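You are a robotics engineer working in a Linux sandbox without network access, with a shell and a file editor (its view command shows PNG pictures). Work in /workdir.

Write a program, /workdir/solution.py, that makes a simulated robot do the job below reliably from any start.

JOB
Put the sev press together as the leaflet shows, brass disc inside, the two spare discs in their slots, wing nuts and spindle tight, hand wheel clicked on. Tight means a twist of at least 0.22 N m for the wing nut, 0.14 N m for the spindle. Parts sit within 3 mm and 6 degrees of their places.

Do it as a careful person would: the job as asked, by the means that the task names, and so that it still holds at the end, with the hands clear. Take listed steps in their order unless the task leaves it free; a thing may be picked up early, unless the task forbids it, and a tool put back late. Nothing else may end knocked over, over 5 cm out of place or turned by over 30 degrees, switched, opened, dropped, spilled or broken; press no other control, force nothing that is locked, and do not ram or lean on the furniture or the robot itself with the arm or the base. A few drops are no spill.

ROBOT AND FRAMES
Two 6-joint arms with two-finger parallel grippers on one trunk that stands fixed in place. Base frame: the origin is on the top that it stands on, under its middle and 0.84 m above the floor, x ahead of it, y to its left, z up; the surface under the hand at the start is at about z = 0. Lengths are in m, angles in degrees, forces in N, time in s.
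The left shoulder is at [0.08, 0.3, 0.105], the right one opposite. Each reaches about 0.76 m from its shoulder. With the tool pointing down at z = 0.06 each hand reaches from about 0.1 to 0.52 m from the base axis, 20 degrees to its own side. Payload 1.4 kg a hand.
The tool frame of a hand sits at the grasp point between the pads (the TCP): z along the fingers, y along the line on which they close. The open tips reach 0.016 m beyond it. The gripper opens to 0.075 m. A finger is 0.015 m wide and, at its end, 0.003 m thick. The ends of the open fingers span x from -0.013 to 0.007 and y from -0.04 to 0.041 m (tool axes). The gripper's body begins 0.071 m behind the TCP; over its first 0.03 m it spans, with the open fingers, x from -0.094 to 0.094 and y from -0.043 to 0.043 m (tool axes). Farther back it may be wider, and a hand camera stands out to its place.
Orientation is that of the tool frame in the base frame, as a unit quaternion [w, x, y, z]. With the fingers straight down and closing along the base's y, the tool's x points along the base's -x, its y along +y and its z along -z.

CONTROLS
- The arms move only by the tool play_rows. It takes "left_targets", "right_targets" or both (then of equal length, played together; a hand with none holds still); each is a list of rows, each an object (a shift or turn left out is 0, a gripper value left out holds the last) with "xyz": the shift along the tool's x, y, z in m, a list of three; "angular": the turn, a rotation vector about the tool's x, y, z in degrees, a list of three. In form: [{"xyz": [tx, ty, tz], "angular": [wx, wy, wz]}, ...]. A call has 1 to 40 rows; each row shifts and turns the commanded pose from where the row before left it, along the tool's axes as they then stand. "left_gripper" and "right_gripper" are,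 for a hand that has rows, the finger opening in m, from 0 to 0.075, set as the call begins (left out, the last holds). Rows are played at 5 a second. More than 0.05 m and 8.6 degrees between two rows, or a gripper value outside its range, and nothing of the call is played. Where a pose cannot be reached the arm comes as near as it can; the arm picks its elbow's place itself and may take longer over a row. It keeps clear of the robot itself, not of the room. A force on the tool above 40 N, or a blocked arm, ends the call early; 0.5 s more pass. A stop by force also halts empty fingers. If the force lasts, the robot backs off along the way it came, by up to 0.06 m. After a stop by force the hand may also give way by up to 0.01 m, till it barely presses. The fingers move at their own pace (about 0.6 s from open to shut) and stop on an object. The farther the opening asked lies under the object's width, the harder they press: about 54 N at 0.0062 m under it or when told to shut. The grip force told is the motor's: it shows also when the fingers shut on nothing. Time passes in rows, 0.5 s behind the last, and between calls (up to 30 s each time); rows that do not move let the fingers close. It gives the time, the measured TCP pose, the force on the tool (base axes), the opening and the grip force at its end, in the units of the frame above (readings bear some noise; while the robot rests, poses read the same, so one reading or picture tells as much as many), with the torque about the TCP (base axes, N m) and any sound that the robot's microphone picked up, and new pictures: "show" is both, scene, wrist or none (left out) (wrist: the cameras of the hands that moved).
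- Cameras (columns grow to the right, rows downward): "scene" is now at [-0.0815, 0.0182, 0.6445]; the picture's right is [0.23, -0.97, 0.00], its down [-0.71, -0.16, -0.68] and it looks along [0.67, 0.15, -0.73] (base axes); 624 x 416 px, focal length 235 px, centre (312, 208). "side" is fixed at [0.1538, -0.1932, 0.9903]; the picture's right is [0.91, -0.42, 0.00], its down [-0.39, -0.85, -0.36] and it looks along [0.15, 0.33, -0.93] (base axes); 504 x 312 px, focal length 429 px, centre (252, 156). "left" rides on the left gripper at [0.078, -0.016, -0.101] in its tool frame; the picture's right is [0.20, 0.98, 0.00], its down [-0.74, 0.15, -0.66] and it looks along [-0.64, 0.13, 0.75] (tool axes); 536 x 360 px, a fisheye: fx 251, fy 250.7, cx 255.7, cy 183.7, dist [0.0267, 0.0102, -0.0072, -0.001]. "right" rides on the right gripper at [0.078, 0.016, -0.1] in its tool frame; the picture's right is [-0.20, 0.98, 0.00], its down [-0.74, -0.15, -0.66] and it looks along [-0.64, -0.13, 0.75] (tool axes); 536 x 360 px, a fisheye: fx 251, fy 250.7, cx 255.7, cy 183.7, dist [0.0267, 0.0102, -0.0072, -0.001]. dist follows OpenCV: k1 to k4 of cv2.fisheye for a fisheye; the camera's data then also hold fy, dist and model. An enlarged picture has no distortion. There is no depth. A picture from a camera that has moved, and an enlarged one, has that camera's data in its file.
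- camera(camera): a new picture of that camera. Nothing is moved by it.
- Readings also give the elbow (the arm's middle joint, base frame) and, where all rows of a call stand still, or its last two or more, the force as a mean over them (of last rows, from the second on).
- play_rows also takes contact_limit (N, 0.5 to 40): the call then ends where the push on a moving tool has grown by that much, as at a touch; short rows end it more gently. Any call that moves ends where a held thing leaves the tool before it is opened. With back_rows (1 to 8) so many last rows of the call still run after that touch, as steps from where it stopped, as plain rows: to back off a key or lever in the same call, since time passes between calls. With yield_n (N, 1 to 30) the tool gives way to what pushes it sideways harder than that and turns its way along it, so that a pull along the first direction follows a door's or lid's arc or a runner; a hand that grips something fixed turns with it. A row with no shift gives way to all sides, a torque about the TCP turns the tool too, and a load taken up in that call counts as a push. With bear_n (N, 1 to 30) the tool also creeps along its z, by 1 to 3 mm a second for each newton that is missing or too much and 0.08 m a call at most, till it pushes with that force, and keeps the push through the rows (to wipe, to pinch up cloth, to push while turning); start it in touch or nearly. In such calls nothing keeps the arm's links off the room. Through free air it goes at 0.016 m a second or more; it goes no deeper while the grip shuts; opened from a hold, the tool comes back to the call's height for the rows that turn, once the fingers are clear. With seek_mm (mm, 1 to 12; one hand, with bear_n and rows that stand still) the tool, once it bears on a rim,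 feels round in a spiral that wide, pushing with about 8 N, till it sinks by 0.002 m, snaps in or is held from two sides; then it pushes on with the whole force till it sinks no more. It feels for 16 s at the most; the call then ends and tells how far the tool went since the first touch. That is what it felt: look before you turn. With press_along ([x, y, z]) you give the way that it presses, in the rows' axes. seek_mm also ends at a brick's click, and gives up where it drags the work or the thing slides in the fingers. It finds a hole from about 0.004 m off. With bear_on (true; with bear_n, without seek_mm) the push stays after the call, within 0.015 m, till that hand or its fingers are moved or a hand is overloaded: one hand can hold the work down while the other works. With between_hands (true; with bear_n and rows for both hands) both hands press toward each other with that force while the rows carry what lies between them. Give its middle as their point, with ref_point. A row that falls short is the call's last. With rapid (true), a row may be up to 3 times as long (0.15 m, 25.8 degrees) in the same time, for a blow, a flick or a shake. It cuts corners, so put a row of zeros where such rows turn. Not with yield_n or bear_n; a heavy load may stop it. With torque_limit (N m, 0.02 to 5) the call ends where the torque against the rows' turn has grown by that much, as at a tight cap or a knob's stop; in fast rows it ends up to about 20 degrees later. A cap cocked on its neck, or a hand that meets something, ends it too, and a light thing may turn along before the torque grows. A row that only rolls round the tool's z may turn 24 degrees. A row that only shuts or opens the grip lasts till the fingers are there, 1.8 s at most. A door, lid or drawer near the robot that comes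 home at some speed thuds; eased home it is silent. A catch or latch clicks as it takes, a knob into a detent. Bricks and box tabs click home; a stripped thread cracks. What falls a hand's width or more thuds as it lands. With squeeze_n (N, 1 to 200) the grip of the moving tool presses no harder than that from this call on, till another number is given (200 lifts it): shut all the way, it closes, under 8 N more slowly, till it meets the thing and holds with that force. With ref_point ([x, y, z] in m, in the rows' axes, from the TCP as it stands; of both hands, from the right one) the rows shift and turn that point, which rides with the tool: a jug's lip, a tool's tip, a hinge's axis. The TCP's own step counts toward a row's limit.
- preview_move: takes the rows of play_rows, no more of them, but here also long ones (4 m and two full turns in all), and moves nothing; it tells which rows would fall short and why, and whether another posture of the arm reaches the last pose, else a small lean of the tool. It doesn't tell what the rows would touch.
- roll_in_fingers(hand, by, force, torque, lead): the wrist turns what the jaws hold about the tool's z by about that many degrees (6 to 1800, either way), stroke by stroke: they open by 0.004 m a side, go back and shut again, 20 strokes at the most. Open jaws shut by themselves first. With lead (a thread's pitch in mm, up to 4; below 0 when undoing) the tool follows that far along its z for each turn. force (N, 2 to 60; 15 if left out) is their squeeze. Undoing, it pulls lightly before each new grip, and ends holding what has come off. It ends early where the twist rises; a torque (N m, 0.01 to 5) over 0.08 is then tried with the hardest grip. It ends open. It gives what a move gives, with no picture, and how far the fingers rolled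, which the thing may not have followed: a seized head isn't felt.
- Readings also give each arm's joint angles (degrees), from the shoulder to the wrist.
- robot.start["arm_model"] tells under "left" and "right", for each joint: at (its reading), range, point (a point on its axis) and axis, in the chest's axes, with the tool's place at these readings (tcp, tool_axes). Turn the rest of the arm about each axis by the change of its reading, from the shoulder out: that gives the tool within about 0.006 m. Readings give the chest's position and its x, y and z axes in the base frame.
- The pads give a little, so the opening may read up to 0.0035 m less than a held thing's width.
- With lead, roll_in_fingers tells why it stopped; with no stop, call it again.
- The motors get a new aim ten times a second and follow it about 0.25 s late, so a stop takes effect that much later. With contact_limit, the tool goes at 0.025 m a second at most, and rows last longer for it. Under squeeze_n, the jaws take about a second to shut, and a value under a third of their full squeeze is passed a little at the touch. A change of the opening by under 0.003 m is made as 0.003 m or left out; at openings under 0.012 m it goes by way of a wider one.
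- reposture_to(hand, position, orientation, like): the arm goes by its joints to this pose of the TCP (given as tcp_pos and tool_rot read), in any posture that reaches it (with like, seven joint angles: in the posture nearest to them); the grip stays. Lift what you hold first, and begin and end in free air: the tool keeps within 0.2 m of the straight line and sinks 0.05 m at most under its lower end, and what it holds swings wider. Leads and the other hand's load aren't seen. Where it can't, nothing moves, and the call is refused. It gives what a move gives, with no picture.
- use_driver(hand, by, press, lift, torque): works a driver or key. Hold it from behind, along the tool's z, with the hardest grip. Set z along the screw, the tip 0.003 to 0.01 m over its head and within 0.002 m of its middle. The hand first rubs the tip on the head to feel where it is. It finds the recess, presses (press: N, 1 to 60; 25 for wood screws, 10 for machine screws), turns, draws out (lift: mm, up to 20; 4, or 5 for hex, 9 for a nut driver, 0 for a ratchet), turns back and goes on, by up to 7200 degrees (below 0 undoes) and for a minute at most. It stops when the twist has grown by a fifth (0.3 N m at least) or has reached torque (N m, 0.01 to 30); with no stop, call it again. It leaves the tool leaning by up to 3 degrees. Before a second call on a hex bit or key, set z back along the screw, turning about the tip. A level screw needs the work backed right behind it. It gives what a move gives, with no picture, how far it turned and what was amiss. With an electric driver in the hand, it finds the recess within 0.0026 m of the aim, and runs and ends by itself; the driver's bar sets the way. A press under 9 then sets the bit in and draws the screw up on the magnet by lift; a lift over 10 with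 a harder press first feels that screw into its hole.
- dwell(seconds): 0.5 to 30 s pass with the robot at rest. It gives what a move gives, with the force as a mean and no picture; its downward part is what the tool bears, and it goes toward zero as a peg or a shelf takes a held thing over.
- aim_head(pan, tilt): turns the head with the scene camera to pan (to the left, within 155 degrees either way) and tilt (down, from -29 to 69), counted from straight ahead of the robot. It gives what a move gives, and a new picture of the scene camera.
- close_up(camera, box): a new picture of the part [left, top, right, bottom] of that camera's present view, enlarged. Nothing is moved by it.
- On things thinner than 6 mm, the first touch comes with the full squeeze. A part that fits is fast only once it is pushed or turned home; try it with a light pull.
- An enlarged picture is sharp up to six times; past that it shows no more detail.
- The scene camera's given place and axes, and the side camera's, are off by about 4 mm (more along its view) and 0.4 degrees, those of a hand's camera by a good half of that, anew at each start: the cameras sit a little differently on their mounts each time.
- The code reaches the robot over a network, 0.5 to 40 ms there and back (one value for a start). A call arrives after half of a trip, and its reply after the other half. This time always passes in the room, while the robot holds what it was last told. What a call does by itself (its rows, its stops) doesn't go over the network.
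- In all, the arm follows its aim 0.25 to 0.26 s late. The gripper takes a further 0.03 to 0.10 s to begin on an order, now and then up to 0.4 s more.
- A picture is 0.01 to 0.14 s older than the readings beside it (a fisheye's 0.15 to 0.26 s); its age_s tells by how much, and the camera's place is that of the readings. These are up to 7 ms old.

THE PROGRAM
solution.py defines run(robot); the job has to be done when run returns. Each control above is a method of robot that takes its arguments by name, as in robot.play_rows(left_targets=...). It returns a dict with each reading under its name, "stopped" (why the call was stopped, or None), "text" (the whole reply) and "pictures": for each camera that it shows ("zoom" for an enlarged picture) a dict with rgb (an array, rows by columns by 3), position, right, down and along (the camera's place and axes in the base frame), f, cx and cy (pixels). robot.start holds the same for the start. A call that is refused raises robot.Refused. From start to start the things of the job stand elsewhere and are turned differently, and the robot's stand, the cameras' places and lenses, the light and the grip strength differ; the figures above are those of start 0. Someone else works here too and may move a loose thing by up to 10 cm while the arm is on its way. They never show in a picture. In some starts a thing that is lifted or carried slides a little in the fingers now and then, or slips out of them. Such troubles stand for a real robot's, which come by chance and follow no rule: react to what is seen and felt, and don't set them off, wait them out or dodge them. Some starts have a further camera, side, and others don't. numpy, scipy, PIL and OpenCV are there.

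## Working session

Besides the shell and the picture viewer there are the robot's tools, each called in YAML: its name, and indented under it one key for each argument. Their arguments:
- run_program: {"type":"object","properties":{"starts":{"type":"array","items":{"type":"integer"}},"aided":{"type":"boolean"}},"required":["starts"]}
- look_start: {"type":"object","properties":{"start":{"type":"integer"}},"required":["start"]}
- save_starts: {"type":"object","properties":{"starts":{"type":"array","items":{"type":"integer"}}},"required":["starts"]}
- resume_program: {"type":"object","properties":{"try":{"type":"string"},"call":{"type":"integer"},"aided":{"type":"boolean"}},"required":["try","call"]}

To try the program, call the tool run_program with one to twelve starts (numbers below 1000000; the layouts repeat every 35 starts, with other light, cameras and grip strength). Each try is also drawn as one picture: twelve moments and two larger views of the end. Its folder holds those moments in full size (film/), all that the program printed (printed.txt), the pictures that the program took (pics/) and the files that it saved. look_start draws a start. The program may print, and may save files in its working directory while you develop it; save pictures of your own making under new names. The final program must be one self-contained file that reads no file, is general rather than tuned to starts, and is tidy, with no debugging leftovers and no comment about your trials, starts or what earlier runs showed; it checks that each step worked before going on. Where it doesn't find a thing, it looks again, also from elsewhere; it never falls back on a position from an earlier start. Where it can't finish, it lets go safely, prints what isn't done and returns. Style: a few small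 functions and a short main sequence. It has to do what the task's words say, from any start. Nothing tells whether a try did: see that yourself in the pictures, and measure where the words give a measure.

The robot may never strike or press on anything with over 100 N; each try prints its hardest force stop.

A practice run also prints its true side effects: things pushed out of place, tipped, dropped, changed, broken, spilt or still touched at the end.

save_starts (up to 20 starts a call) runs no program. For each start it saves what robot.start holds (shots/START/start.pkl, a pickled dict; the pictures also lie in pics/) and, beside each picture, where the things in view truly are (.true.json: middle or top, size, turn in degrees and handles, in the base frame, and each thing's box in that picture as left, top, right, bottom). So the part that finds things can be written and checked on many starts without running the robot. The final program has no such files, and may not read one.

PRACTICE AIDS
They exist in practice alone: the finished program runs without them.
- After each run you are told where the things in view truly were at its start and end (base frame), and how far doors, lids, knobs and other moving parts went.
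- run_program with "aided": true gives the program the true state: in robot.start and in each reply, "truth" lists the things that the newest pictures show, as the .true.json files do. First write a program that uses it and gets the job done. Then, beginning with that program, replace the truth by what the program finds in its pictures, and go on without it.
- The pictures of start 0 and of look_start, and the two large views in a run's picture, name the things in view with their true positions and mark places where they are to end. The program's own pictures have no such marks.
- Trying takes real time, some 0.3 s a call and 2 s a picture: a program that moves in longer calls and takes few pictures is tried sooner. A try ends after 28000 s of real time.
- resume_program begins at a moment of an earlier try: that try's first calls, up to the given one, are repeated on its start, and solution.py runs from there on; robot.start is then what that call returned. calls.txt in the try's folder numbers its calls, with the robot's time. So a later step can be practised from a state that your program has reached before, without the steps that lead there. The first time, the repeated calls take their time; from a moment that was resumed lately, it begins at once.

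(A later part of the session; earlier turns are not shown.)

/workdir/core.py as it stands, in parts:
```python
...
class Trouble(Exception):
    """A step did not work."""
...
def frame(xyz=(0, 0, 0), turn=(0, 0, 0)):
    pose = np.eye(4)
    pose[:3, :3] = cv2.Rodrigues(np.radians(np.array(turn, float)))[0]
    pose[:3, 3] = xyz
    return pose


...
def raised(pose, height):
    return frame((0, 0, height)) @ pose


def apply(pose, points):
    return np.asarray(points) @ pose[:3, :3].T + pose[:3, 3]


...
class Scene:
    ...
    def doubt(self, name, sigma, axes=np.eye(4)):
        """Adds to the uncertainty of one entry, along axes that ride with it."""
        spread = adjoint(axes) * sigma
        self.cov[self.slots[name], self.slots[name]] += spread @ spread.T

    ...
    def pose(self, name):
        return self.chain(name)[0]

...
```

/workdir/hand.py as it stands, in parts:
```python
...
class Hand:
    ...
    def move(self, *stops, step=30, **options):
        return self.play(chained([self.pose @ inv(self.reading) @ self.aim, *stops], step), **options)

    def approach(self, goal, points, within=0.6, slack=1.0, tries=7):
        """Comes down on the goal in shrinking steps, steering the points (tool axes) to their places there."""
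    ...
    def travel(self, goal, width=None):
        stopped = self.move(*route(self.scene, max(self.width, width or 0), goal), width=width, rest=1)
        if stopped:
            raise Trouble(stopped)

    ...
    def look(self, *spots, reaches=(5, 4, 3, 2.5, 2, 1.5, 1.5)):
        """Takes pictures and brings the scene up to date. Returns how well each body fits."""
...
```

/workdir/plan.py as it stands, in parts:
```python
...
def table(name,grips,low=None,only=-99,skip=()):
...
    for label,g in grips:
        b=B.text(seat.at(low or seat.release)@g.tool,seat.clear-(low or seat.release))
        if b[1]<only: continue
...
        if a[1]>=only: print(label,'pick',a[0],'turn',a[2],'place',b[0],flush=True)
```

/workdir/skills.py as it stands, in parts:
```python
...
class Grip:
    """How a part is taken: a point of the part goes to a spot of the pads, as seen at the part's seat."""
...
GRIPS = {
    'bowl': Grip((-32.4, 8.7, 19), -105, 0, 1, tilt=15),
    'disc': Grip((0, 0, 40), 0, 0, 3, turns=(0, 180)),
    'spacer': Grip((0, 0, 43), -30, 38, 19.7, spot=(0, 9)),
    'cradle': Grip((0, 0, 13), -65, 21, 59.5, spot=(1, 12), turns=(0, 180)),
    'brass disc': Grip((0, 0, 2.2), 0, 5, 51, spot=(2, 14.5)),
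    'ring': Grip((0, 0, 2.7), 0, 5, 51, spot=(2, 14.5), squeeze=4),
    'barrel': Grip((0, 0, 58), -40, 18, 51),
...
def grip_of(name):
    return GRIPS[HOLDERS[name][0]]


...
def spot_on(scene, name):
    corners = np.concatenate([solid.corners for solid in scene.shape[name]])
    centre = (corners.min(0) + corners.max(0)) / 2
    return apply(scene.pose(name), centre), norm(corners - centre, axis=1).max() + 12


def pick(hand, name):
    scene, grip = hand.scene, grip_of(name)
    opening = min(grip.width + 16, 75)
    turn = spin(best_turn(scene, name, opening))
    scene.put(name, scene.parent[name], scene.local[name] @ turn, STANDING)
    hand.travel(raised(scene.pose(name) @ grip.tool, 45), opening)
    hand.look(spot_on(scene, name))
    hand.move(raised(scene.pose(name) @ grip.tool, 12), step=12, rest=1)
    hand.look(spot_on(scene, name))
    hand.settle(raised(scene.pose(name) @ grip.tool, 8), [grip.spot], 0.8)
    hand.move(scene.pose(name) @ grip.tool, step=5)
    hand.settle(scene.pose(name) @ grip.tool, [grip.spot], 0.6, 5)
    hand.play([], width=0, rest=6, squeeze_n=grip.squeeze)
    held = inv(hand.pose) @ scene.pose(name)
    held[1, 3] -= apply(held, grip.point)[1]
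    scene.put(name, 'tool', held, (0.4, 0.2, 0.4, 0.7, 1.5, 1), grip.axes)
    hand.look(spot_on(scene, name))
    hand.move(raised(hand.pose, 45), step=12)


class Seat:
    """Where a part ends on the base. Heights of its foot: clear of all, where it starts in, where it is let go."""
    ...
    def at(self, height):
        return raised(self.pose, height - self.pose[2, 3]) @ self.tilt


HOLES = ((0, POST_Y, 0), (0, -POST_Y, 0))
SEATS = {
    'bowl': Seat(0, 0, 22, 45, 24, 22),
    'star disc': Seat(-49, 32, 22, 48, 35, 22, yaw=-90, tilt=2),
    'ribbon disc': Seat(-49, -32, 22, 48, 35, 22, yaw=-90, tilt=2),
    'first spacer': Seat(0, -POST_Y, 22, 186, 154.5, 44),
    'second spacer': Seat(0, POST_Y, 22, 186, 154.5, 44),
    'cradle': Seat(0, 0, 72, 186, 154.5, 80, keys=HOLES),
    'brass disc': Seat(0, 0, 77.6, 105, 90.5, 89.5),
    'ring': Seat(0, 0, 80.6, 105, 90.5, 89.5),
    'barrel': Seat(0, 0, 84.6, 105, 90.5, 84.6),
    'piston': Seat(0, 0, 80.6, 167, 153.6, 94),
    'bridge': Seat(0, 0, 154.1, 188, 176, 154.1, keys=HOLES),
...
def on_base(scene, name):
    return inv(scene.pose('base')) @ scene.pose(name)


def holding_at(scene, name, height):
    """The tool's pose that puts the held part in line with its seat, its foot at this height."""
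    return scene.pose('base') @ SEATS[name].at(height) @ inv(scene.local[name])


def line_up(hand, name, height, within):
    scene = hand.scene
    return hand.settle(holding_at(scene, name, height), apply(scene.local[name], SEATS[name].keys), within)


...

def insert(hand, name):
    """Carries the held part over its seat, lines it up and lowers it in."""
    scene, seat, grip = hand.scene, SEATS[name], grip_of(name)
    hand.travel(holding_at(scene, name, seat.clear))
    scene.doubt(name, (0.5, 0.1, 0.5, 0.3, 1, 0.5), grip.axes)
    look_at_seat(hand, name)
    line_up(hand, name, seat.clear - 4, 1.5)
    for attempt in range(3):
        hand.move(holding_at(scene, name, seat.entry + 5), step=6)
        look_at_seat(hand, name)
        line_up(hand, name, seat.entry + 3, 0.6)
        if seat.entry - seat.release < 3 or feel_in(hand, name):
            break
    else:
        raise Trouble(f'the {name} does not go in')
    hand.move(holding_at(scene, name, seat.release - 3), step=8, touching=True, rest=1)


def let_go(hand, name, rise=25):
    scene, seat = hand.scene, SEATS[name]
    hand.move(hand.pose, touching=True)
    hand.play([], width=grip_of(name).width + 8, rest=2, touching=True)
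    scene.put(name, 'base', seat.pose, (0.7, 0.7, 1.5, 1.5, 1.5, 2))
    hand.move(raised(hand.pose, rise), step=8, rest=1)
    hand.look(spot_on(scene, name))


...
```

View /workdir/start0/pics/000_scene.png

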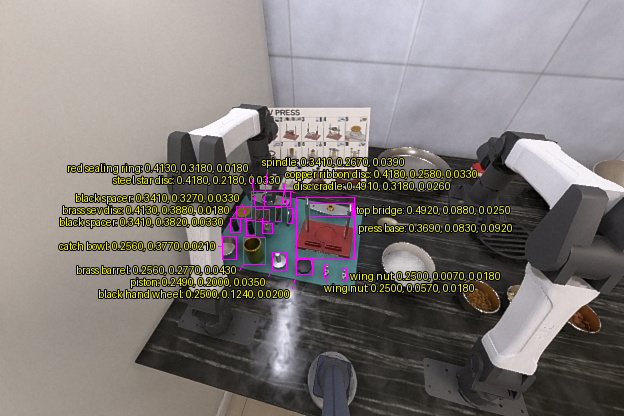

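```bash
cd /workdir; cat plan.py; cat t19.py; cat off.py; cat t12.py; cat t16.py; cat fit.py; ls runs; cat runs/014_start9/trace.txt | tail -60
```

```text
# offline feasibility of grips with the run-time obstacle map
import pickle,json
from skills import *
np.set_printoptions(precision=1,suppress=True,linewidth=200)
LAYS=[]
for s in range(35):
    b=json.load(open(f'shots/{s}/pics/000_scene.true.json'))['things'][0]
    LAYS.append(frame((b["centre"][0]*1000,b["centre"][1]*1000,0),(0,0,b["yaw"]+90))@frame((7.6,0,0)))
P=np.array([[*L[:2,3],yaw_of(L)] for L in LAYS])
EXT=[LAYS[i] for i in sorted({*P.argmin(0),*P.argmax(0),np.hypot(P[:,0]-60,P[:,1]-300).argmax()})]
WALLY=355; KEEP_OUT=FLOUR_BOWL+LEAFLET+[Solid(rect(-600,600,WALLY,700),0,900)]
KIN=Kinematics(pickle.load(open('shots/0/start.pkl','rb')))
def scene_for(name,L):
    S=Scene(KIN,['mat','base',*HOLDERS]); S.put('mat',None,L,STANDING); S.put('base','mat',np.eye(4),STANDING); S.shape.update(mat=SHAPES['mat'],base=SHAPES['base']); done=True
    for n,(k,*p) in HOLDERS.items():
        done=done and n!=name; S.put(n,'base',SEATS[n].pose if done else frame(p),STANDING); S.shape[n]=SHAPES[k]
    return S
class Room:
    def __init__(s,name,width,skip=()):
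        s.name=name; s.S=scene_for(name,np.eye(4)); s.pts=cloud(gripper_shape(width)+CAMERA_BODY)
        s.obs=[(n,s.S.pose(n),sol) for n in s.S.shape if n not in(name,'mat',*skip) for sol in s.S.shape[n]]+[('wall',np.eye(4),k) for k in KEEP_OUT]
    def gap(s,T):
        X=apply(T,s.pts); best=(X[:,2].min()-8+5,'floor')
        for n,p,sol in s.obs:
            Q=apply(inv(p),X); Q=Q[norm(Q-sol.centre,axis=1)<sol.radius+30]
            if len(Q):
                d=(Q@sol.planes[:,:3].T+sol.planes[:,3]).max(1)
                for h in sol.holes[:1]: d=np.maximum(d,-(Q@h[:,:3].T+h[:,3])[:,np.abs(h[:,2])<.5].max(1))
                best=min(best,(d.min(),n))
        return best
    def reach(s,T):
        out=(99,0)
        for L in EXT:
            q=KIN.inverse(L@T)
            if q is None: return (-99,0)
            m=np.minimum(q-KIN.range[:,0],KIN.range[:,1]-q); wall=WALLY-45-apply(inv(L),KIN.motors(q))[:,1].max()
            out=min(out,(m.min(),m.argmin()+1),(wall/2,9))
        return out
    def text(s,T,up):
        g=min(s.gap(T),s.gap(raised(T,up/2)),s.gap(raised(T,up))); r=min(s.reach(T),s.reach(raised(T,up))); return f'{g[0]:.0f}{g[1][:4]}/r{r[0]:.0f}j{r[1]}'+('*' if g[0]>4 and r[0]>3 else ''),min(g[0],r[0]*1.5)
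def table(name,grips,low=None,only=-99,skip=()):
    seat=SEATS[name]; w=grips[0][1].width; A=Room(name,min(w+14,75)); B=Room(name,min(w+8,75),skip)
    for label,g in grips:
        b=B.text(seat.at(low or seat.release)@g.tool,seat.clear-(low or seat.release))
        if b[1]<only: continue
        a=max([A.text(frame(HOLDERS[name][1:])@spin(t)@g.tool,45)+(t,) for t in g.turns if abs(yaw_of(spin(t)@g.axes))<120 and (len(g.turns)<20 or t%20==0)],key=lambda x:min(x[1],12),default=('-',-99,0))
        if a[1]>=only: print(label,'pick',a[0],'turn',a[2],'place',b[0],flush=True)
from plan import *
A=Room('second spacer',35)
print(*[f"{y}:"+A.text(frame(HOLDERS['second spacer'][1:])@Grip((0,0,43),y,38,19.7,spot=(0,9)).tool,45)[0] for y in (0,10,20,30,40,50,60,70,80,90,100)])
A=Room('brass disc',63)
for l in (28,35,42,50):
    print('lean',l,'pick',*[f"{y}:"+A.text(frame(HOLDERS['brass disc'][1:])@Grip((0,0,2.2),y,l,51,spot=(2,12)).tool,20)[0] for y in (40,50,60,70,80,90,100,110)])
# offline: redo a look, back-project pixels
import pickle,glob,sys
from hand import *
import hand as H
np.set_printoptions(precision=2,suppress=True,linewidth=200)
def redo(run,k,update=True,fix=None):
    d=pickle.load(open(glob.glob(f'runs/{run}*/ov/{int(k):03d}.pkl')[0],'rb'))
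    h=Hand.__new__(Hand); vars(h).update(pickle.loads(d['before']))
    S=h.scene
    S.shape['base']=SHAPES['base']
    for n in HOLDERS:
        if n in S.shape: S.shape[n]=SHAPES[HOLDERS[n][0]]
    pics=[Picture(p) for p in d['pics']]
    h.pictures=lambda *a: pics; h.seen=pics
    if fix: fix(h)
    if update: Hand.look(h,**d['kw'])
    return h,pics
def ray(h,pic,uv,to='base'):
    C=inv(h.scene.pose(to))@h.scene.pose('camera'); d=pic.data
    v=np.array([(uv[0]-d['cx'])/d['f'],(uv[1]-d['cy'])/d['f'],1]); return C[:3,3],C[:3,:3]@v
def at_z(h,pic,uv,z,to='base'):
    o,v=ray(h,pic,uv,to); return o+v*(z-o[2])/v[2]
def over(h,pic,uv,xy,to='base'):
    o,v=ray(h,pic,uv,to); t=((np.array(xy)-o[:2])@v[:2])/(v[:2]@v[:2]); return o+v*t
import pickle,sys,cv2,numpy as np
from mont import mont
ims=[]
for a in sys.argv[2:]:
    run,k,i=a.split(':')
    import glob
    d=pickle.load(open(glob.glob(f'runs/{run}*/ov/{int(k):03d}.pkl')[0],'rb'))
    im=d['pics'][int(i)]['rgb'][...,::-1].copy()
    im=cv2.convertScaleAbs(im,alpha=max(1,110/im.mean()))
    ims.append(cv2.resize(im,None,fx=float(sys.argv[1]),fy=float(sys.argv[1]),interpolation=cv2.INTER_CUBIC))
cv2.imwrite('tmp/a.png',mont(ims,min(len(ims),2)))
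from fit import *
def make(x0,x1,yh,zb,zt,ro,ri,zr,sx0,sx1,sy0,sy1,sz,ix0,ix1,pr,pz,tr,tz,z0):
    return ([Solid(rect(x0,x1,-yh,yh),zb,zt),tube(ro,z0,zr,ri,edges='thb')]+[tube(pr,z0,pz,y=y,edges='tsb') for y in (62,-62)]+[tube(tr,pz,tz,y=y,edges='ts') for y in (62,-62)]
      +[Solid(rect(sx0,sx1,*sorted([s*sy0,s*sy1])),z0,sz,[rect(ix0,ix1,*sorted([s*(sy0+2),s*(sy1-2)]))]) for s in (1,-1)])
par=dict(x0=-64.9,x1=49.1,yh=84.7,zb=8.5,zt=20.1,ro=33.5,ri=31.5,zr=24,sx0=-54.1,sx1=-44,sy0=6.2,sy1=58.2,sz=35,ix0=-52,ix1=-46.1,pr=5.41,pz=154.1,tr=2.96,tz=175.6,z0=22)
import dbg; Hand.look=dbg._look
fit([('013',6),('013',7),('013',5),('013',3),('013',4),('012',14),('012',9)],'base',make,par,[k for k in par if k not in('pz',)],reaches=(5,4,3,3,2,2,1.5,1.5),show=[(0,3),(1,3),(5,2),(1,1)])
# bundle adjustment of shape parameters over saved looks
from off import *
import dbg
def edge_idx(pic,shape,pose,gap=4):
    ends=np.concatenate([s.segments(inv(pose)[:3,3]) for s in shape]); run=ends[:,1]-ends[:,0]; L=norm(run,axis=1)
    share=L*pic.focal/norm(apply(pose,ends.mean(1)),axis=1)/gap; tot=np.r_[0,np.cumsum(share)]; m=np.arange(.5,tot[-1]); k=np.searchsorted(tot,m)-1
    return k,(m-tot[k])/share[k],run[k]/L[k,None]
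def pts(shape,pose,k,f):
    e=np.concatenate([s.segments(inv(pose)[:3,3]) for s in shape]); return e[k,0]+f[:,None]*(e[k,1]-e[k,0])
def fit(looks,name,make,par,free,reaches=(8,6,5,4,3,3,2,2,1.5,1.5),psd=(1,.3),show=None):
    V=[]
    for run,k in looks:
        h,p=redo(run,k); S=h.scene; view=inv(S.pose('camera'))
        V.append(dict(p=p,T=view@S.pose(name),T0=view@S.pose(name),occ=[(S.shape[n],view@S.pose(n)) for n in S.shape if n!=name]))
    par=dict(par); n=len(free)
    for reach in reaches:
        sh=make(**par); shs=[make(**{**par,q:par[q]+1e-3}) for q in free]
        A=np.eye(n+6*len(V))*0.3; b=np.zeros(len(A)); tot=[]
        for i,v in enumerate(V):
            T=v['T']; sl=slice(n+6*i,n+6*i+6); w0=np.repeat(1/np.array(psd)**2,3); A[sl,sl]+=np.diag(w0); d=inv(v['T0'])@T; b[sl]-=w0*np.r_[d[:3,3],turn_of(d)]
            for pic in v['p']:
                k,f,t=edge_idx(pic,sh,T); P=pts(sh,T,k,f); X=apply(T,P); ok=pic.shows(X); ok[ok]=unhidden(X[ok],v['occ']+[(sh,T)])
                if ok.sum()<5: continue
                k,f,t,P,X=k[ok],f[ok],t[ok],P[ok],X[ok]; px=pic.project(X); N=pic.normals(X,t@T[:3,:3].T); r=reach*np.sqrt(pic.focal/250)
                miss,clear=pic.nearest_edges(px,N,r)
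                sl3=np.stack([((pic.project(X+e)-px)*N).sum(1) for e in np.eye(3)/100],1)*100@T[:3,:3]
                J=np.zeros((len(P),len(A))); J[:,sl]=np.c_[sl3,np.radians(np.cross(P,sl3))]
                for j,s2 in enumerate(shs): J[:,j]=((pts(s2,T,k,f)-P)*sl3).sum(1)*1e3
                sp=np.hypot(.6,.1*norm(sl3,axis=1)); w=clear/(1+(miss/(.5*r))**2)**2/sp**2/4
                A+=(J.T*w)@J; b+=(J.T*w)@miss; tot.append(clear*np.exp(-.5*(miss/sp/1.3)**2))
        x=np.linalg.solve(A,b)
        for j,q in enumerate(free): par[q]+=x[j]
        for i,v in enumerate(V): v['T']=v['T']@frame(*x[n+6*i:n+6*i+6].reshape(2,3))
    sd=np.sqrt(np.diag(inv(A)))
    print('fit',np.concatenate(tot).mean().round(3),' '.join(f'{q}={par[q]:.2f}({sd[j]:.2f})' for j,q in enumerate(free)))
    for v in V: d=inv(v['T0'])@v['T']; print('  pose change',d[:3,3],turn_of(d))
    if show:
        ims=[]; sh=make(**par)
        for i,j in show:
            v=V[i]; pic=v['p'][j]; P,_=edge_points(pic,sh,v['T'],5); X=apply(v['T'],P); X=X[unhidden(X,v['occ']+[(sh,v['T'])])]
            im=pic.data['rgb'][...,::-1].copy(); im=cv2.convertScaleAbs(im,alpha=max(1,110/im.mean())); im=cv2.resize(im,None,fx=1.4,fy=1.4,interpolation=cv2.INTER_CUBIC)
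            for u,w in (pic.project(X)*1.4-.5).round().astype(int): im[w:w+2,u:u+2]=(0,255,0)
            ims.append(im)
        cv2.imwrite('tmp/a.png',dbg.mont(ims,2))
    return par
003_start0
004_start4
005_start9
006_start12
006_start5
007_start0
008_start9
009_start9
010_start9
011_start9
012_start9
013_start12
014_start12
014_start5
014_start9
#111 t96 settle n1 tool [-40.5 243.7 66.4 0.3 141.9 -0.6] miss [1.0 -0.5 0.0] w35.4/0 F[0.3 1.3 0.7] Tz-0.01 
#112 t97 settle n1 tool [-41.4 243.9 64.6 0.1 142.0 -0.6] miss [-0.1 -0.2 -1.1] w35.4/0 F[0.1 1.2 0.0] Tz-0.04 
#113 t98 pick n2 tool [-40.8 244.0 58.7 1.0 142.0 -0.3] miss [0.6 -0.1 1.2] w35.4/0 F[-1.5 -0.7 0.9] Tz-0.01 
#114 t99 settle n1 tool [-41.7 243.7 57.5 1.0 142.1 -0.3] miss [-0.4 -0.4 -0.2] w35.4/0 F[-0.1 0.7 -0.4] Tz0.02 
#115 t101 pick n0 tool [-41.5 243.8 57.5 0.7 142.0 -0.3] miss  w19.2/30 F[-0.7 -0.2 1.5] Tz-0.01 
   look 25 first spacer fit 0.81 base 0.81 at [-35.4 243.8 7.6 0.4 -0.1 29.3] inhand [-0.6 0.0 -0.1 -0.4 -0.0 0.3]
#118 t103 pick n4 first spacer [-37.6 244.5 49.6 0.6 0.2 29.3] miss [-1.9 0.4 -3.0] w19.2/30 F[0.6 1.0 -1.2] Tz-0.02 
#119 t107 travel n15 first spacer [-0.1 -59.7 187.6 0.4 -0.1 -0.1] miss [-0.3 1.9 1.7] w19.2/30 F[-2.9 1.3 -1.6] Tz0.03 
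   look 26 first spacer fit 0.67 base 0.82 at [-2.1 -58.8 187.2 1.1 0.4 -0.2] inhand [-0.3 -0.1 -0.4 -0.3 0.5 0.3]
#123 t108 settle n1 first spacer [0.8 -62.8 181.0 0.5 0.3 -0.1] miss [1.6 -1.5 -2.1] w19.2/30 F[0.6 -0.5 0.5] Tz-0.01 
#124 t109 insert n4 first spacer [0.1 -62.6 160.2 -0.2 0.1 -0.1] miss [0.2 -0.4 0.7] w19.2/30 F[0.7 -0.8 1.7] Tz0.0 
   look 27 first spacer fit 0.66 base 0.76 at [0.3 -62.2 160.4 -0.1 -0.1 -0.2] inhand [-0.2 -0.1 -0.6 -0.3 0.4 0.4]
#128 t110 settle n1 first spacer [0.2 -62.2 158.6 -0.1 -0.1 -0.2] miss [0.1 -0.1 0.6] w19.2/30 F[2.2 -1.7 2.1] Tz0.02 
#129 t111 settle n1 first spacer [-0.1 -62.3 158.7 -0.2 -0.2 -0.2] miss [-0.2 -0.2 0.9] w19.2/29 F[0.8 -0.7 0.4] Tz0.01 
#130 t111 settle n1 first spacer [-0.1 -61.7 156.4 -0.1 -0.1 -0.1] miss [0.0 0.2 -1.3] w19.2/29 F[0.5 -1.2 0.4] Tz-0.03 
#131 t113 feel_in n4 first spacer [1.3 -63.4 155.0 -1.0 -0.8 -0.3] miss [0.7 -0.5 7.4] w19.2/30 F[0.5 0.0 2.8] Tz-0.02 
#132 t113 feel_in n1 first spacer [1.1 -63.4 155.1 -1.2 -1.0 -0.2] miss [2.0 -1.9 7.4] w19.2/30 F[0.0 -0.4 1.8] Tz0.02 
#133 t114 feel_in n1 first spacer [1.2 -63.1 155.1 -1.5 -1.2 -0.3] miss [3.4 -3.0 7.4] w19.2/30 F[1.0 -1.6 2.4] Tz-0.01 
#134 t115 feel_in n1 first spacer [0.6 -62.5 155.0 -1.6 -1.3 -0.2] miss [4.1 -3.6 7.3] w19.2/30 F[0.8 -0.3 1.2] Tz0.02 
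#135 t116 feel_in n1 first spacer [-1.0 -62.8 154.7 -1.8 -1.3 0.0] miss [3.0 -4.8 7.0] w19.2/30 F[-0.3 1.9 -0.4] Tz-0.02 
#136 t116 feel_in n1 first spacer [-0.6 -62.4 154.8 -1.8 -1.3 0.0] miss [2.9 -4.7 7.1] w19.2/30 F[0.9 0.9 1.1] Tz0.0 
#137 t117 feel_in n1 first spacer [0.2 -61.8 155.0 -1.8 -1.3 0.1] miss [2.2 -4.1 7.3] w19.2/30 F[0.3 -0.4 2.1] Tz-0.01 
#138 t118 feel_in n1 first spacer [0.1 -62.0 155.0 -1.8 -1.3 0.1] miss [2.6 -4.3 7.3] w19.2/30 F[-0.8 0.3 0.6] Tz0.01 
#139 t118 feel_in n1 first spacer [-0.6 -62.4 155.0 -1.8 -1.3 0.1] miss [2.5 -3.7 7.3] w19.2/30 F[0.2 -0.3 1.2] Tz-0.01 
#140 t119 feel_in n1 first spacer [0.2 -62.1 154.9 -1.8 -1.3 0.1] miss [1.5 -4.3 7.2] w19.2/30 F[-0.3 0.3 1.2] Tz0.0 
#141 t120 feel_in n1 first spacer [-1.4 -61.1 154.3 -1.6 -1.0 0.1] miss [1.4 -3.7 6.6] w19.2/30 F[1.3 -2.2 2.4] Tz0.0 
#142 t121 feel_in n1 first spacer [-0.9 -61.4 151.1 -1.1 -0.6 0.1] miss [-0.1 -2.1 3.5] w19.2/30 F[-0.2 0.0 -0.7] Tz0.01 
#143 t122 feel_in n1 first spacer [-0.6 -60.5 150.1 -0.8 -0.4 0.1] miss [-1.1 -2.3 2.5] w19.2/30 F[-0.5 1.1 -0.2] Tz0.03 
#144 t122 feel_in n1 first spacer [-1.4 -62.0 150.2 -0.6 -0.3 -0.1] miss [-1.3 -1.4 2.6] w19.2/30 F[1.7 -0.8 -0.5] Tz-0.02 
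#145 t123 feel_in n1 first spacer [-0.1 -61.3 149.4 -0.4 -0.1 -0.0] miss [-3.2 -0.7 1.9] w19.2/30 F[-0.7 1.2 -0.6] Tz0.01 
#146 t126 insert n14 first spacer [-0.7 -63.4 44.5 -0.6 -0.1 -0.3] miss [-0.7 -0.9 3.5] w19.2/30 F[0.0 0.0 -0.3] Tz-0.01 
#147 t127 let_go n1 first spacer [-1.2 -64.0 45.2 -0.7 -0.2 -0.3] miss [-0.6 -0.6 0.6] w19.2/30 F[0.9 0.4 -0.7] Tz-0.01 
#148 t128 let_go n0 first spacer [0.5 -65.4 46.7 -1.0 -0.5 -0.3] miss  w28.2/0 F[0.9 -0.5 -0.4] Tz-0.02 
#149 t130 let_go n4 tool [-5.2 -62.0 121.7 36.4 136.6 -14.9] miss [-0.6 -0.5 0.6] w28.2/0 F[-0.1 1.1 0.0] Tz-0.02 
   look 28 first spacer fit 0.83 base 0.79 at [-0.6 -62.1 22.3 -0.3 -0.6 -0.1] 
===== second spacer 151 real 212
#152 t134 travel n16 tool [-40.4 298.0 103.2 -0.4 141.4 -0.7] miss [0.4 -0.9 0.7] w36.1/0 F[-0.7 0.0 -0.5] Tz0.01 
   look 29 second spacer fit 0.75 base 0.39 at [-36.2 298.1 7.2 -0.1 -0.0 29.7] 
#155 t136 pick n3 tool [-40.9 297.2 69.7 0.5 142.0 -0.4] miss [1.1 -0.9 0.4] w36.1/0 F[-0.1 0.6 0.3] Tz0.0 
   look 30 second spacer fit 0.70 base 0.28 at [-36.1 298.0 7.1 -0.2 -0.0 29.7] 
#158 t137 settle n1 tool [-41.6 297.7 65.6 0.2 142.0 -0.3] miss [0.0 -0.3 -0.4] w36.1/0 F[-0.1 0.5 -0.7] Tz0.05 
#159 t138 pick n2 tool [-41.0 298.7 57.6 0.4 142.0 -0.3] miss [0.6 0.5 0.5] w36.1/0 F[0.2 0.1 1.9] Tz0.0 
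#160 t138 settle n1 tool [-41.9 298.2 56.4 0.2 142.0 -0.3] miss [-0.3 -0.2 -0.8] w36.1/0 F[1.3 -1.3 0.2] Tz0.01 
#161 t141 pick n0 tool [-41.7 298.3 56.3 0.4 141.9 -0.4] miss  w19.2/30 F[-0.4 -1.2 0.6] Tz0.0 
   look 31 second spacer fit 0.76 base 0.31 at [-35.0 298.0 7.2 0.1 -1.1 29.7] inhand [-1.1 -0.1 -0.6 -0.6 -1.2 0.3]
#164 t142 pick n4 second spacer [-36.9 298.3 49.8 0.3 -0.8 29.7] miss [-1.4 -0.0 -2.4] w19.2/31 F[0.3 -0.5 -0.2] Tz0.0 
#165 t145 travel n10 second spacer [1.1 62.8 187.8 0.1 -0.5 -0.0] miss [0.7 0.7 1.7] w19.2/30 F[0.1 0.6 0.4] Tz-0.03 
   look 32 second spacer fit 0.78 base 0.80 at [2.0 63.6 188.7 -0.0 -1.5 -0.0] inhand [-1.3 -0.1 -0.6 -0.6 -2.2 0.4]
#169 t146 settle n1 second spacer [1.0 62.1 184.1 0.2 -0.4 0.1] miss [0.5 -0.4 0.8] w19.2/31 F[0.1 0.0 -0.2] Tz0.01 
#170 t148 insert n5 second spacer [-0.3 62.1 158.5 0.0 -0.0 0.1] miss [-0.3 0.1 -1.0] w19.2/30 F[0.5 -0.2 1.4] Tz0.05 
   look 33 second spacer fit 0.75 base 0.79 at [-1.0 62.0 158.2 0.1 -0.1 -0.1] inhand [-1.3 -0.1 -0.6 -0.6 -2.3 0.4]
#174 t149 settle n1 second spacer [-1.1 61.3 157.6 0.1 -0.1 -0.2] miss [-0.9 -0.7 -0.1] w19.2/31 F[0.2 0.0 0.6] Tz0.0 
#175 t150 settle n1 second spacer [-0.3 62.2 157.7 0.1 -0.1 -0.2] miss [-0.1 0.3 0.1] w19.2/31 F[0.3 -0.3 -0.1] Tz-0.01 
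#176 t151 feel_in n5 second spacer [-0.4 61.7 146.8 -0.2 0.5 -0.2] miss [0.1 -0.1 -0.7] w19.2/31 F[0.0 0.1 0.1] Tz0.02 
#177 t155 insert n14 second spacer [-0.8 61.3 43.8 -0.7 0.3 -0.0] miss [-0.5 -0.2 2.8] w19.2/30 F[-2.1 0.5 3.1] Tz0.03 
#178 t155 let_go n1 second spacer [-1.1 60.7 44.0 -0.6 0.2 -0.1] miss [-0.3 -0.6 0.2] w19.2/31 F[0.0 -0.4 -0.7] Tz0.03 
#179 t156 let_go n0 second spacer [-0.7 60.6 44.0 -0.7 0.3 -0.2] miss  w28.2/0 F[-0.2 0.7 1.1] Tz0.02 
#180 t158 let_go n4 tool [-5.9 63.8 115.6 37.0 140.5 -14.1] miss [-0.3 -0.7 -2.4] w28.2/0 F[0.3 -0.2 0.3] Tz-0.01 
   look 34 second spacer fit 0.83 base 0.58 at [-0.2 61.6 21.6 -0.6 -1.1 0.0] 
===== cradle 182 real 262
```

```bash
cd /workdir; python - <<'E'
import re
s=open('skills.py').read()
s=s.replace("'bowl': Grip((-32.4, 8.7, 19), -105, 0, 1, tilt=15),","'bowl': Grip((-32.4, 8.7, 19), -105, 0, 1, spot=(-3, 8), tilt=15),")
s=s.replace("'cradle': Grip((0, 0, 13), -65, 21, 59.5, spot=(1, 12), turns=(0, 180)),","'cradle': Grip((-19.8, -19.8, 12), -45, 31, 3.4, spot=(2.3, 11.3), squeeze=45, turns=(0, 180)),")
s=s.replace("'brass disc': Grip((0, 0, 2.2), 0, 5, 51, spot=(2, 14.5)),","'brass disc': Grip((0, 0, 1.5), -90, 37, 51, spot=(2, 11), squeeze=20),")
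s=s.replace("'ring': Grip((0, 0, 2.7), 0, 5, 51, spot=(2, 14.5), squeeze=4),","'ring': Grip((0, 0, 2), -90, 37, 51, spot=(2, 11.5), squeeze=4),")
s=s.replace("""    hand.settle(raised(scene.pose(name) @ grip.tool, 8), [grip.spot], 0.8)
    hand.move(scene.pose(name) @ grip.tool, step=5)
    hand.settle(scene.pose(name) @ grip.tool, [grip.spot], 0.6, 5)
""","""    hand.approach(scene.pose(name) @ grip.tool, [grip.spot], 0.7, 0.7)
""")
s=s.replace("""    'cradle': Seat(0, 0, 72, 186, 154.5, 80, keys=HOLES),
    'brass disc': Seat(0, 0, 77.6, 105, 90.5, 89.5),
    'ring': Seat(0, 0, 80.6, 105, 90.5, 89.5),
""","""    'cradle': Seat(0, 0, 72, 186, 154.5, 73, keys=HOLES),
    'brass disc': Seat(0, 0, 77.6, 115, 99, 94.5, tilt=18),
    'ring': Seat(0, 0, 80.6, 115, 99, 93.5, tilt=18),
""")
a=s.index("def line_up"); b=s.index("def let_go")
s=s[:a]+'''def line_up(hand, name, height, within=0.5, aside=(0, 0)):
    scene = hand.scene
    hand.approach(frame((*aside, 0)) @ holding_at(scene, name, height), apply(scene.local[name], SEATS[name].keys), within)


def look_at_seat(hand, name):
    scene, seat = hand.scene, SEATS[name]
    return hand.look(spot_on(scene, name), (apply(scene.pose('base') @ seat.at(seat.entry), seat.keys[0]), 30))


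def bring(hand, name):
    """Carries the held part over its seat."""
    scene, seat = hand.scene, SEATS[name]
    hand.travel(holding_at(scene, name, seat.clear))
    scene.doubt(name, (0.5, 0.1, 0.5, 0.3, 1, 0.5), grip_of(name).axes)
    look_at_seat(hand, name)
    line_up(hand, name, seat.clear - 4, 1.3)


def insert(hand, name):
    """Lines the held part up over the rim of its seat and lowers it in; if it catches, lifts it and tries again."""
    scene, seat = hand.scene, SEATS[name]
    inside = max(seat.entry - 4, (seat.entry + seat.release) / 2)
    for count in range(9):
        hand.move(holding_at(scene, name, seat.entry + 8), step=6)
        look_at_seat(hand, name)
        line_up(hand, name, seat.entry + 2, aside=0.4 * np.sqrt(count) * np.array([np.cos(2.4 * count), np.sin(2.4 * count)]))
        hand.move(raised(hand.pose, -10), step=2.5, touching=True, rest=1)
        if on_base(scene, name)[2, 3] < inside:
            hand.move(holding_at(scene, name, seat.release - 3), step=8, touching=True, rest=1)
            return
        scene.doubt(name, (0.2, 0.1, 0.2, 0.3, 0.7, 0.3), grip_of(name).axes)
    raise Trouble(f'the {name} does not go in')


def dip(hand, name):
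    """A flat part as wide as the cup goes in with its far edge first, up to the cup's wall."""
    scene, seat = hand.scene, SEATS[name]
    hand.move(holding_at(scene, name, seat.entry + 4), step=6)
    look_at_seat(hand, name)
    line_up(hand, name, seat.release, aside=(0, 1))
    hand.move(frame((0, -3, 0)) @ hand.pose, touching=True, rest=1)
    look_at_seat(hand, name)


'''+s[b:]
s=s.replace("""    insert(hand, name)
    let_go""","""    bring(hand, name)
    (dip if name in ('brass disc', 'ring') else insert)(hand, name)
    let_go""")
open('skills.py','w').write(s)
E
cat > t22.py <<'E'
from plan import *
import plan
for n in ('cradle','brass disc','ring','barrel','piston','bridge'):
    print(n); table(n,[('',grip_of(n))])
E
python t22.py
```

```text
cradle
 pick 20ring/r13j9* turn 0 place 12base/r23j4*
brass disc
 pick 9floo/r21j4* turn -180 place 0crad/r16j4
ring
 pick 9floo/r20j9* turn 120 place 0crad/r15j4
barrel
 pick 21wall/r4j6* turn -40 place 12base/r16j4*
piston
 pick 45floo/r5j9* turn 80 place 1barr/r14j4
bridge
 pick 22crad/r32j4* turn 0 place 11barr/r10j4*
```

```bash
cd /workdir; sed -i "s/'piston': Seat(0, 0, 80.6, 167, 153.6, 94)/'piston': Seat(0, 0, 80.6, 167, 153.6, 99)/" skills.py; python -c "import skills"
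```

```text
(no output)
```

run_program:
  starts: [9,12,1]

```text
start 9: the program crashed; ended at 169 s after 214 calls; force stops 0; side effects: sp spacer1 is still touched; picture: runs/015_start9/film.png
truly, at the start (base frame, m): press base middle [0.345, 0.062, 0.092], turned -87.0 degrees; catch bowl middle [0.216, 0.35, 0.021], turned -87.0 degrees; black spacer middle [0.3, 0.36, 0.033], turned -87.0 degrees; black spacer middle [0.303, 0.305, 0.033], turned -87.0 degrees; disc cradle middle [0.454, 0.304, 0.026], turned -87.0 degrees; brass sev disc middle [0.372, 0.369, 0.018], turned -87.0 degrees; steel star disc middle [0.387, 0.2, 0.033], turned -177.0 degrees; copper ribbon disc middle [0.384, 0.24, 0.033], turned -177.0 degrees; red sealing ring middle [0.376, 0.3, 0.018], turned -87.0 degrees; brass barrel middle [0.221, 0.25, 0.043], turned -87.0 degrees; piston middle [0.219, 0.173, 0.035], turned -87.0 degrees; top bridge middle [0.467, 0.074, 0.025], turned -87.0 degrees; wing nut middle [0.227, 0.03, 0.018], turned 3.0 degrees; wing nut middle [0.23, -0.02, 0.018], turned 3.0 degrees; spindle middle [0.307, 0.245, 0.039], turned -87.0 degrees; black hand wheel middle [0.223, 0.097, 0.02], turned -87.0 degrees
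truly, at the end (base frame, m): press base middle [0.345, 0.062, 0.092], turned -87.0 degrees; catch bowl middle [0.352, 0.066, 0.037], turned 133.0 degrees; black spacer middle [0.3, 0.36, 0.033], turned -87.0 degrees; black spacer middle [0.359, 0.0, 0.18], turned -116.0 degrees; disc cradle middle [0.454, 0.304, 0.026], turned -87.0 degrees; brass sev disc middle [0.372, 0.369, 0.018], turned -87.0 degrees; steel star disc middle [0.302, 0.09, 0.047], turned 93.0 degrees; copper ribbon disc middle [0.306, 0.027, 0.048], turned 93.0 degrees; red sealing ring middle [0.376, 0.299, 0.018], turned -87.0 degrees; brass barrel middle [0.221, 0.25, 0.043], turned -87.0 degrees; piston middle [0.219, 0.173, 0.035], turned -87.0 degrees; top bridge middle [0.467, 0.074, 0.025], turned -87.0 degrees; wing nut middle [0.227, 0.03, 0.018], turned 3.0 degrees; wing nut middle [0.23, -0.02, 0.018], turned 3.0 degrees; spindle middle [0.307, 0.245, 0.039], turned -87.0 degrees; black hand wheel middle [0.223, 0.097, 0.02], turned -87.0 degrees
== bowl call 9 t 7.6
bowl [0.7 2.0 20.7 2.1 0.3 0.1] 0.64
== star disc call 43 t 36.4
star disc [-49.6 32.8 23.1 -2.2 -0.5 -89.2] 0.74
== ribbon disc call 80 t 68.1
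ribbon disc [-49.7 -31.0 24.7 -2.2 -0.5 -90.0] 0.81
== first spacer call 116 t 98.5
Traceback (most recent call last):
  File "solution.py", line 10, in run
    checkpoint(h,n); place(h,n); print(n,fmt(rel(h.scene,n)),round(h.fits.get(n,0),2))
                     ~~~~~^^^^^
  File "/workdir/skills.py", line 170, in place
    (dip if name in ('brass disc', 'ring') else insert)(hand, name)
    ~~~~~~~~~~~~~~~~~~~~~~~~~~~~~~~~~~~~~~~~~~~~~~~~~~~^^^^^^^^^^^^
  File "/workdir/skills.py", line 145, in insert
    raise Trouble(f'the {name} does not go in')
core.Trouble: the first spacer does not go in

start 12: the program ran to its end; ended at 377 s after 454 calls; force stops 0; side effects: none; picture: runs/015_start12/film.png
truly, at the start (base frame, m): press base middle [0.365, 0.19, 0.092], turned -90.0 degrees; catch bowl middle [0.255, 0.486, 0.021], turned -90.0 degrees; black spacer middle [0.34, 0.49, 0.033], turned -90.0 degrees; black spacer middle [0.339, 0.435, 0.033], turned -90.0 degrees; disc cradle middle [0.489, 0.424, 0.026], turned -90.0 degrees; brass sev disc middle [0.412, 0.494, 0.018], turned -90.0 degrees; steel star disc middle [0.416, 0.324, 0.033], turned 180.0 degrees; copper ribbon disc middle [0.416, 0.364, 0.033], turned 180.0 degrees; red sealing ring middle [0.411, 0.424, 0.018], turned -90.0 degrees; brass barrel middle [0.254, 0.386, 0.043], turned -90.0 degrees; piston middle [0.247, 0.309, 0.035], turned -90.0 degrees; top bridge middle [0.488, 0.194, 0.025], turned -90.0 degrees; wing nut middle [0.246, 0.166, 0.018], turned 0.0 degrees; wing nut middle [0.245, 0.116, 0.018], turned 0.0 degrees; spindle middle [0.339, 0.375, 0.039], turned -90.0 degrees; black hand wheel middle [0.246, 0.233, 0.02], turned -90.0 degrees
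truly, at the end (base frame, m): press base middle [0.365, 0.19, 0.092], turned -90.0 degrees; catch bowl middle [0.373, 0.191, 0.035], turned 128.0 degrees; black spacer middle [0.373, 0.252, 0.047], turned 171.0 degrees; black spacer middle [0.372, 0.127, 0.047], turned -120.0 degrees; disc cradle middle [0.372, 0.19, 0.081], turned -90.0 degrees; brass sev disc middle [0.372, 0.19, 0.079], turned 99.0 degrees; steel star disc middle [0.324, 0.22, 0.047], turned 87.0 degrees; copper ribbon disc middle [0.324, 0.156, 0.048], turned 89.0 degrees; red sealing ring middle [0.411, 0.425, 0.018], turned -90.0 degrees; brass barrel middle [0.373, 0.189, 0.116], turned -128.0 degrees; piston middle [0.247, 0.309, 0.035], turned -90.0 degrees; top bridge middle [0.372, 0.19, 0.164], turned -90.0 degrees; wing nut middle [0.246, 0.166, 0.018], turned 0.0 degrees; wing nut middle [0.245, 0.116, 0.018], turned 0.0 degrees; spindle middle [0.339, 0.375, 0.039], turned -90.0 degrees; black hand wheel middle [0.246, 0.233, 0.02], turned -90.0 degrees
== bowl call 9 t 7.9
bowl [-0.2 1.9 21.7 -0.3 0.2 1.1] 0.83
== star disc call 46 t 39.0
star disc [-49.3 32.8 21.7 -0.3 -2.3 -90.3] 0.79
== ribbon disc call 83 t 70.6
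ribbon disc [-49.6 -31.2 21.9 -2.3 -0.3 -89.3] 0.73
== first spacer call 119 t 100.8
first spacer [-1.1 -62.4 22.3 -0.4 -0.6 -0.4] 0.84
== second spacer call 187 t 153.7
second spacer [-0.4 62.5 21.9 -0.5 -1.3 0.1] 0.85
== cradle call 226 t 187.9
cradle [0.4 -0.6 71.7 0.1 -0.2 0.4] 0.84
== brass disc call 269 t 223.2
brass disc [-0.0 -0.0 77.7 0.0 -0.1 -0.0] 0.98
== ring call 305 t 253.5
ring [-0.3 0.0 80.0 -0.1 -0.0 -0.1] 0.21
== barrel call 342 t 289.1
barrel [-0.6 0.2 80.5 1.5 3.2 0.7] 0.59
== piston call 378 t 317.9
piston [0.0 0.0 80.6 -0.1 0.0 0.0] 0.01
== bridge call 414 t 346.4
bridge [0.7 -0.3 155.0 0.2 0.0 0.1] 0.82
== first nut call 454 t 377.2

start 1: the program ran to its end; ended at 368 s after 433 calls; force stops 0; side effects: none; picture: runs/015_start1/film.png
truly, at the start (base frame, m): press base middle [0.367, 0.169, 0.092], turned -91.0 degrees; catch bowl middle [0.26, 0.466, 0.021], turned -91.0 degrees; black spacer middle [0.345, 0.469, 0.033], turned -91.0 degrees; black spacer middle [0.344, 0.414, 0.033], turned -91.0 degrees; disc cradle middle [0.494, 0.402, 0.026], turned -91.0 degrees; brass sev disc middle [0.417, 0.473, 0.018], turned -91.0 degrees; steel star disc middle [0.419, 0.303, 0.033], turned 179.0 degrees; copper ribbon disc middle [0.42, 0.343, 0.033], turned 179.0 degrees; red sealing ring middle [0.416, 0.403, 0.018], turned -91.0 degrees; brass barrel middle [0.258, 0.366, 0.043], turned -91.0 degrees; piston middle [0.25, 0.289, 0.035], turned -91.0 degrees; top bridge middle [0.49, 0.172, 0.025], turned -91.0 degrees; wing nut middle [0.248, 0.146, 0.018], turned -1.0 degrees; wing nut middle [0.247, 0.096, 0.018], turned -1.0 degrees; spindle middle [0.343, 0.354, 0.039], turned -91.0 degrees; black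 hand wheel middle [0.249, 0.213, 0.02], turned -91.0 degrees
truly, at the end (base frame, m): press base middle [0.367, 0.169, 0.092], turned -91.0 degrees; catch bowl middle [0.376, 0.17, 0.035], turned 130.0 degrees; black spacer middle [0.376, 0.231, 0.047], turned -140.0 degrees; black spacer middle [0.375, 0.107, 0.047], turned -126.0 degrees; disc cradle middle [0.375, 0.169, 0.081], turned -91.0 degrees; brass sev disc middle [0.375, 0.169, 0.079], turned 100.0 degrees; steel star disc middle [0.327, 0.203, 0.048], turned -91.0 degrees; copper ribbon disc middle [0.326, 0.136, 0.047], turned 88.0 degrees; red sealing ring middle [0.417, 0.405, 0.018], turned -86.0 degrees; brass barrel middle [0.374, 0.168, 0.116], turned -128.0 degrees; piston middle [0.25, 0.289, 0.035], turned -91.0 degrees; top bridge middle [0.375, 0.169, 0.164], turned -90.0 degrees; wing nut middle [0.248, 0.146, 0.018], turned -1.0 degrees; wing nut middle [0.247, 0.096, 0.018], turned -1.0 degrees; spindle middle [0.343, 0.354, 0.039], turned -91.0 degrees; black hand wheel middle [0.249, 0.213, 0.02], turned -91.0 degrees
== bowl call 9 t 7.8
bowl [0.4 1.9 21.9 -0.3 0.3 0.7] 0.82
== star disc call 47 t 40.2
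star disc [-48.7 32.7 22.5 -1.4 -1.0 -90.3] 0.84
== ribbon disc call 84 t 71.4
ribbon disc [-49.5 -31.2 21.8 -2.1 -0.4 -89.6] 0.68
== first spacer call 121 t 102.8
first spacer [-0.5 -61.2 22.5 -0.4 -0.6 0.0] 0.83
== second spacer call 156 t 135.1
second spacer [-0.1 62.1 22.1 -0.6 -1.3 -0.0] 0.81
== cradle call 189 t 164.9
cradle [0.8 -0.0 71.9 0.0 -0.3 0.0] 0.8
== brass disc call 227 t 197.8
brass disc [0.8 0.0 77.3 -0.1 -0.4 -0.1] 0.95
== ring call 269 t 233.4
STOP 285 stopped in row 4 (left hand): the held thing left the tool; the commanded pose is now the measured one
ring [-0.8 0.2 80.2 -0.7 -0.9 -0.1] 0.24
== barrel call 308 t 268.6
barrel [-0.4 -0.3 81.1 0.2 0.2 -0.0] 0.9
== piston call 350 t 301.7
piston [0.1 0.1 80.6 -0.3 0.2 0.0] 0.13
== bridge call 390 t 333.3
bridge [0.4 -0.3 154.9 0.1 -0.3 0.4] 0.81
== first nut call 433 t 367.6
```

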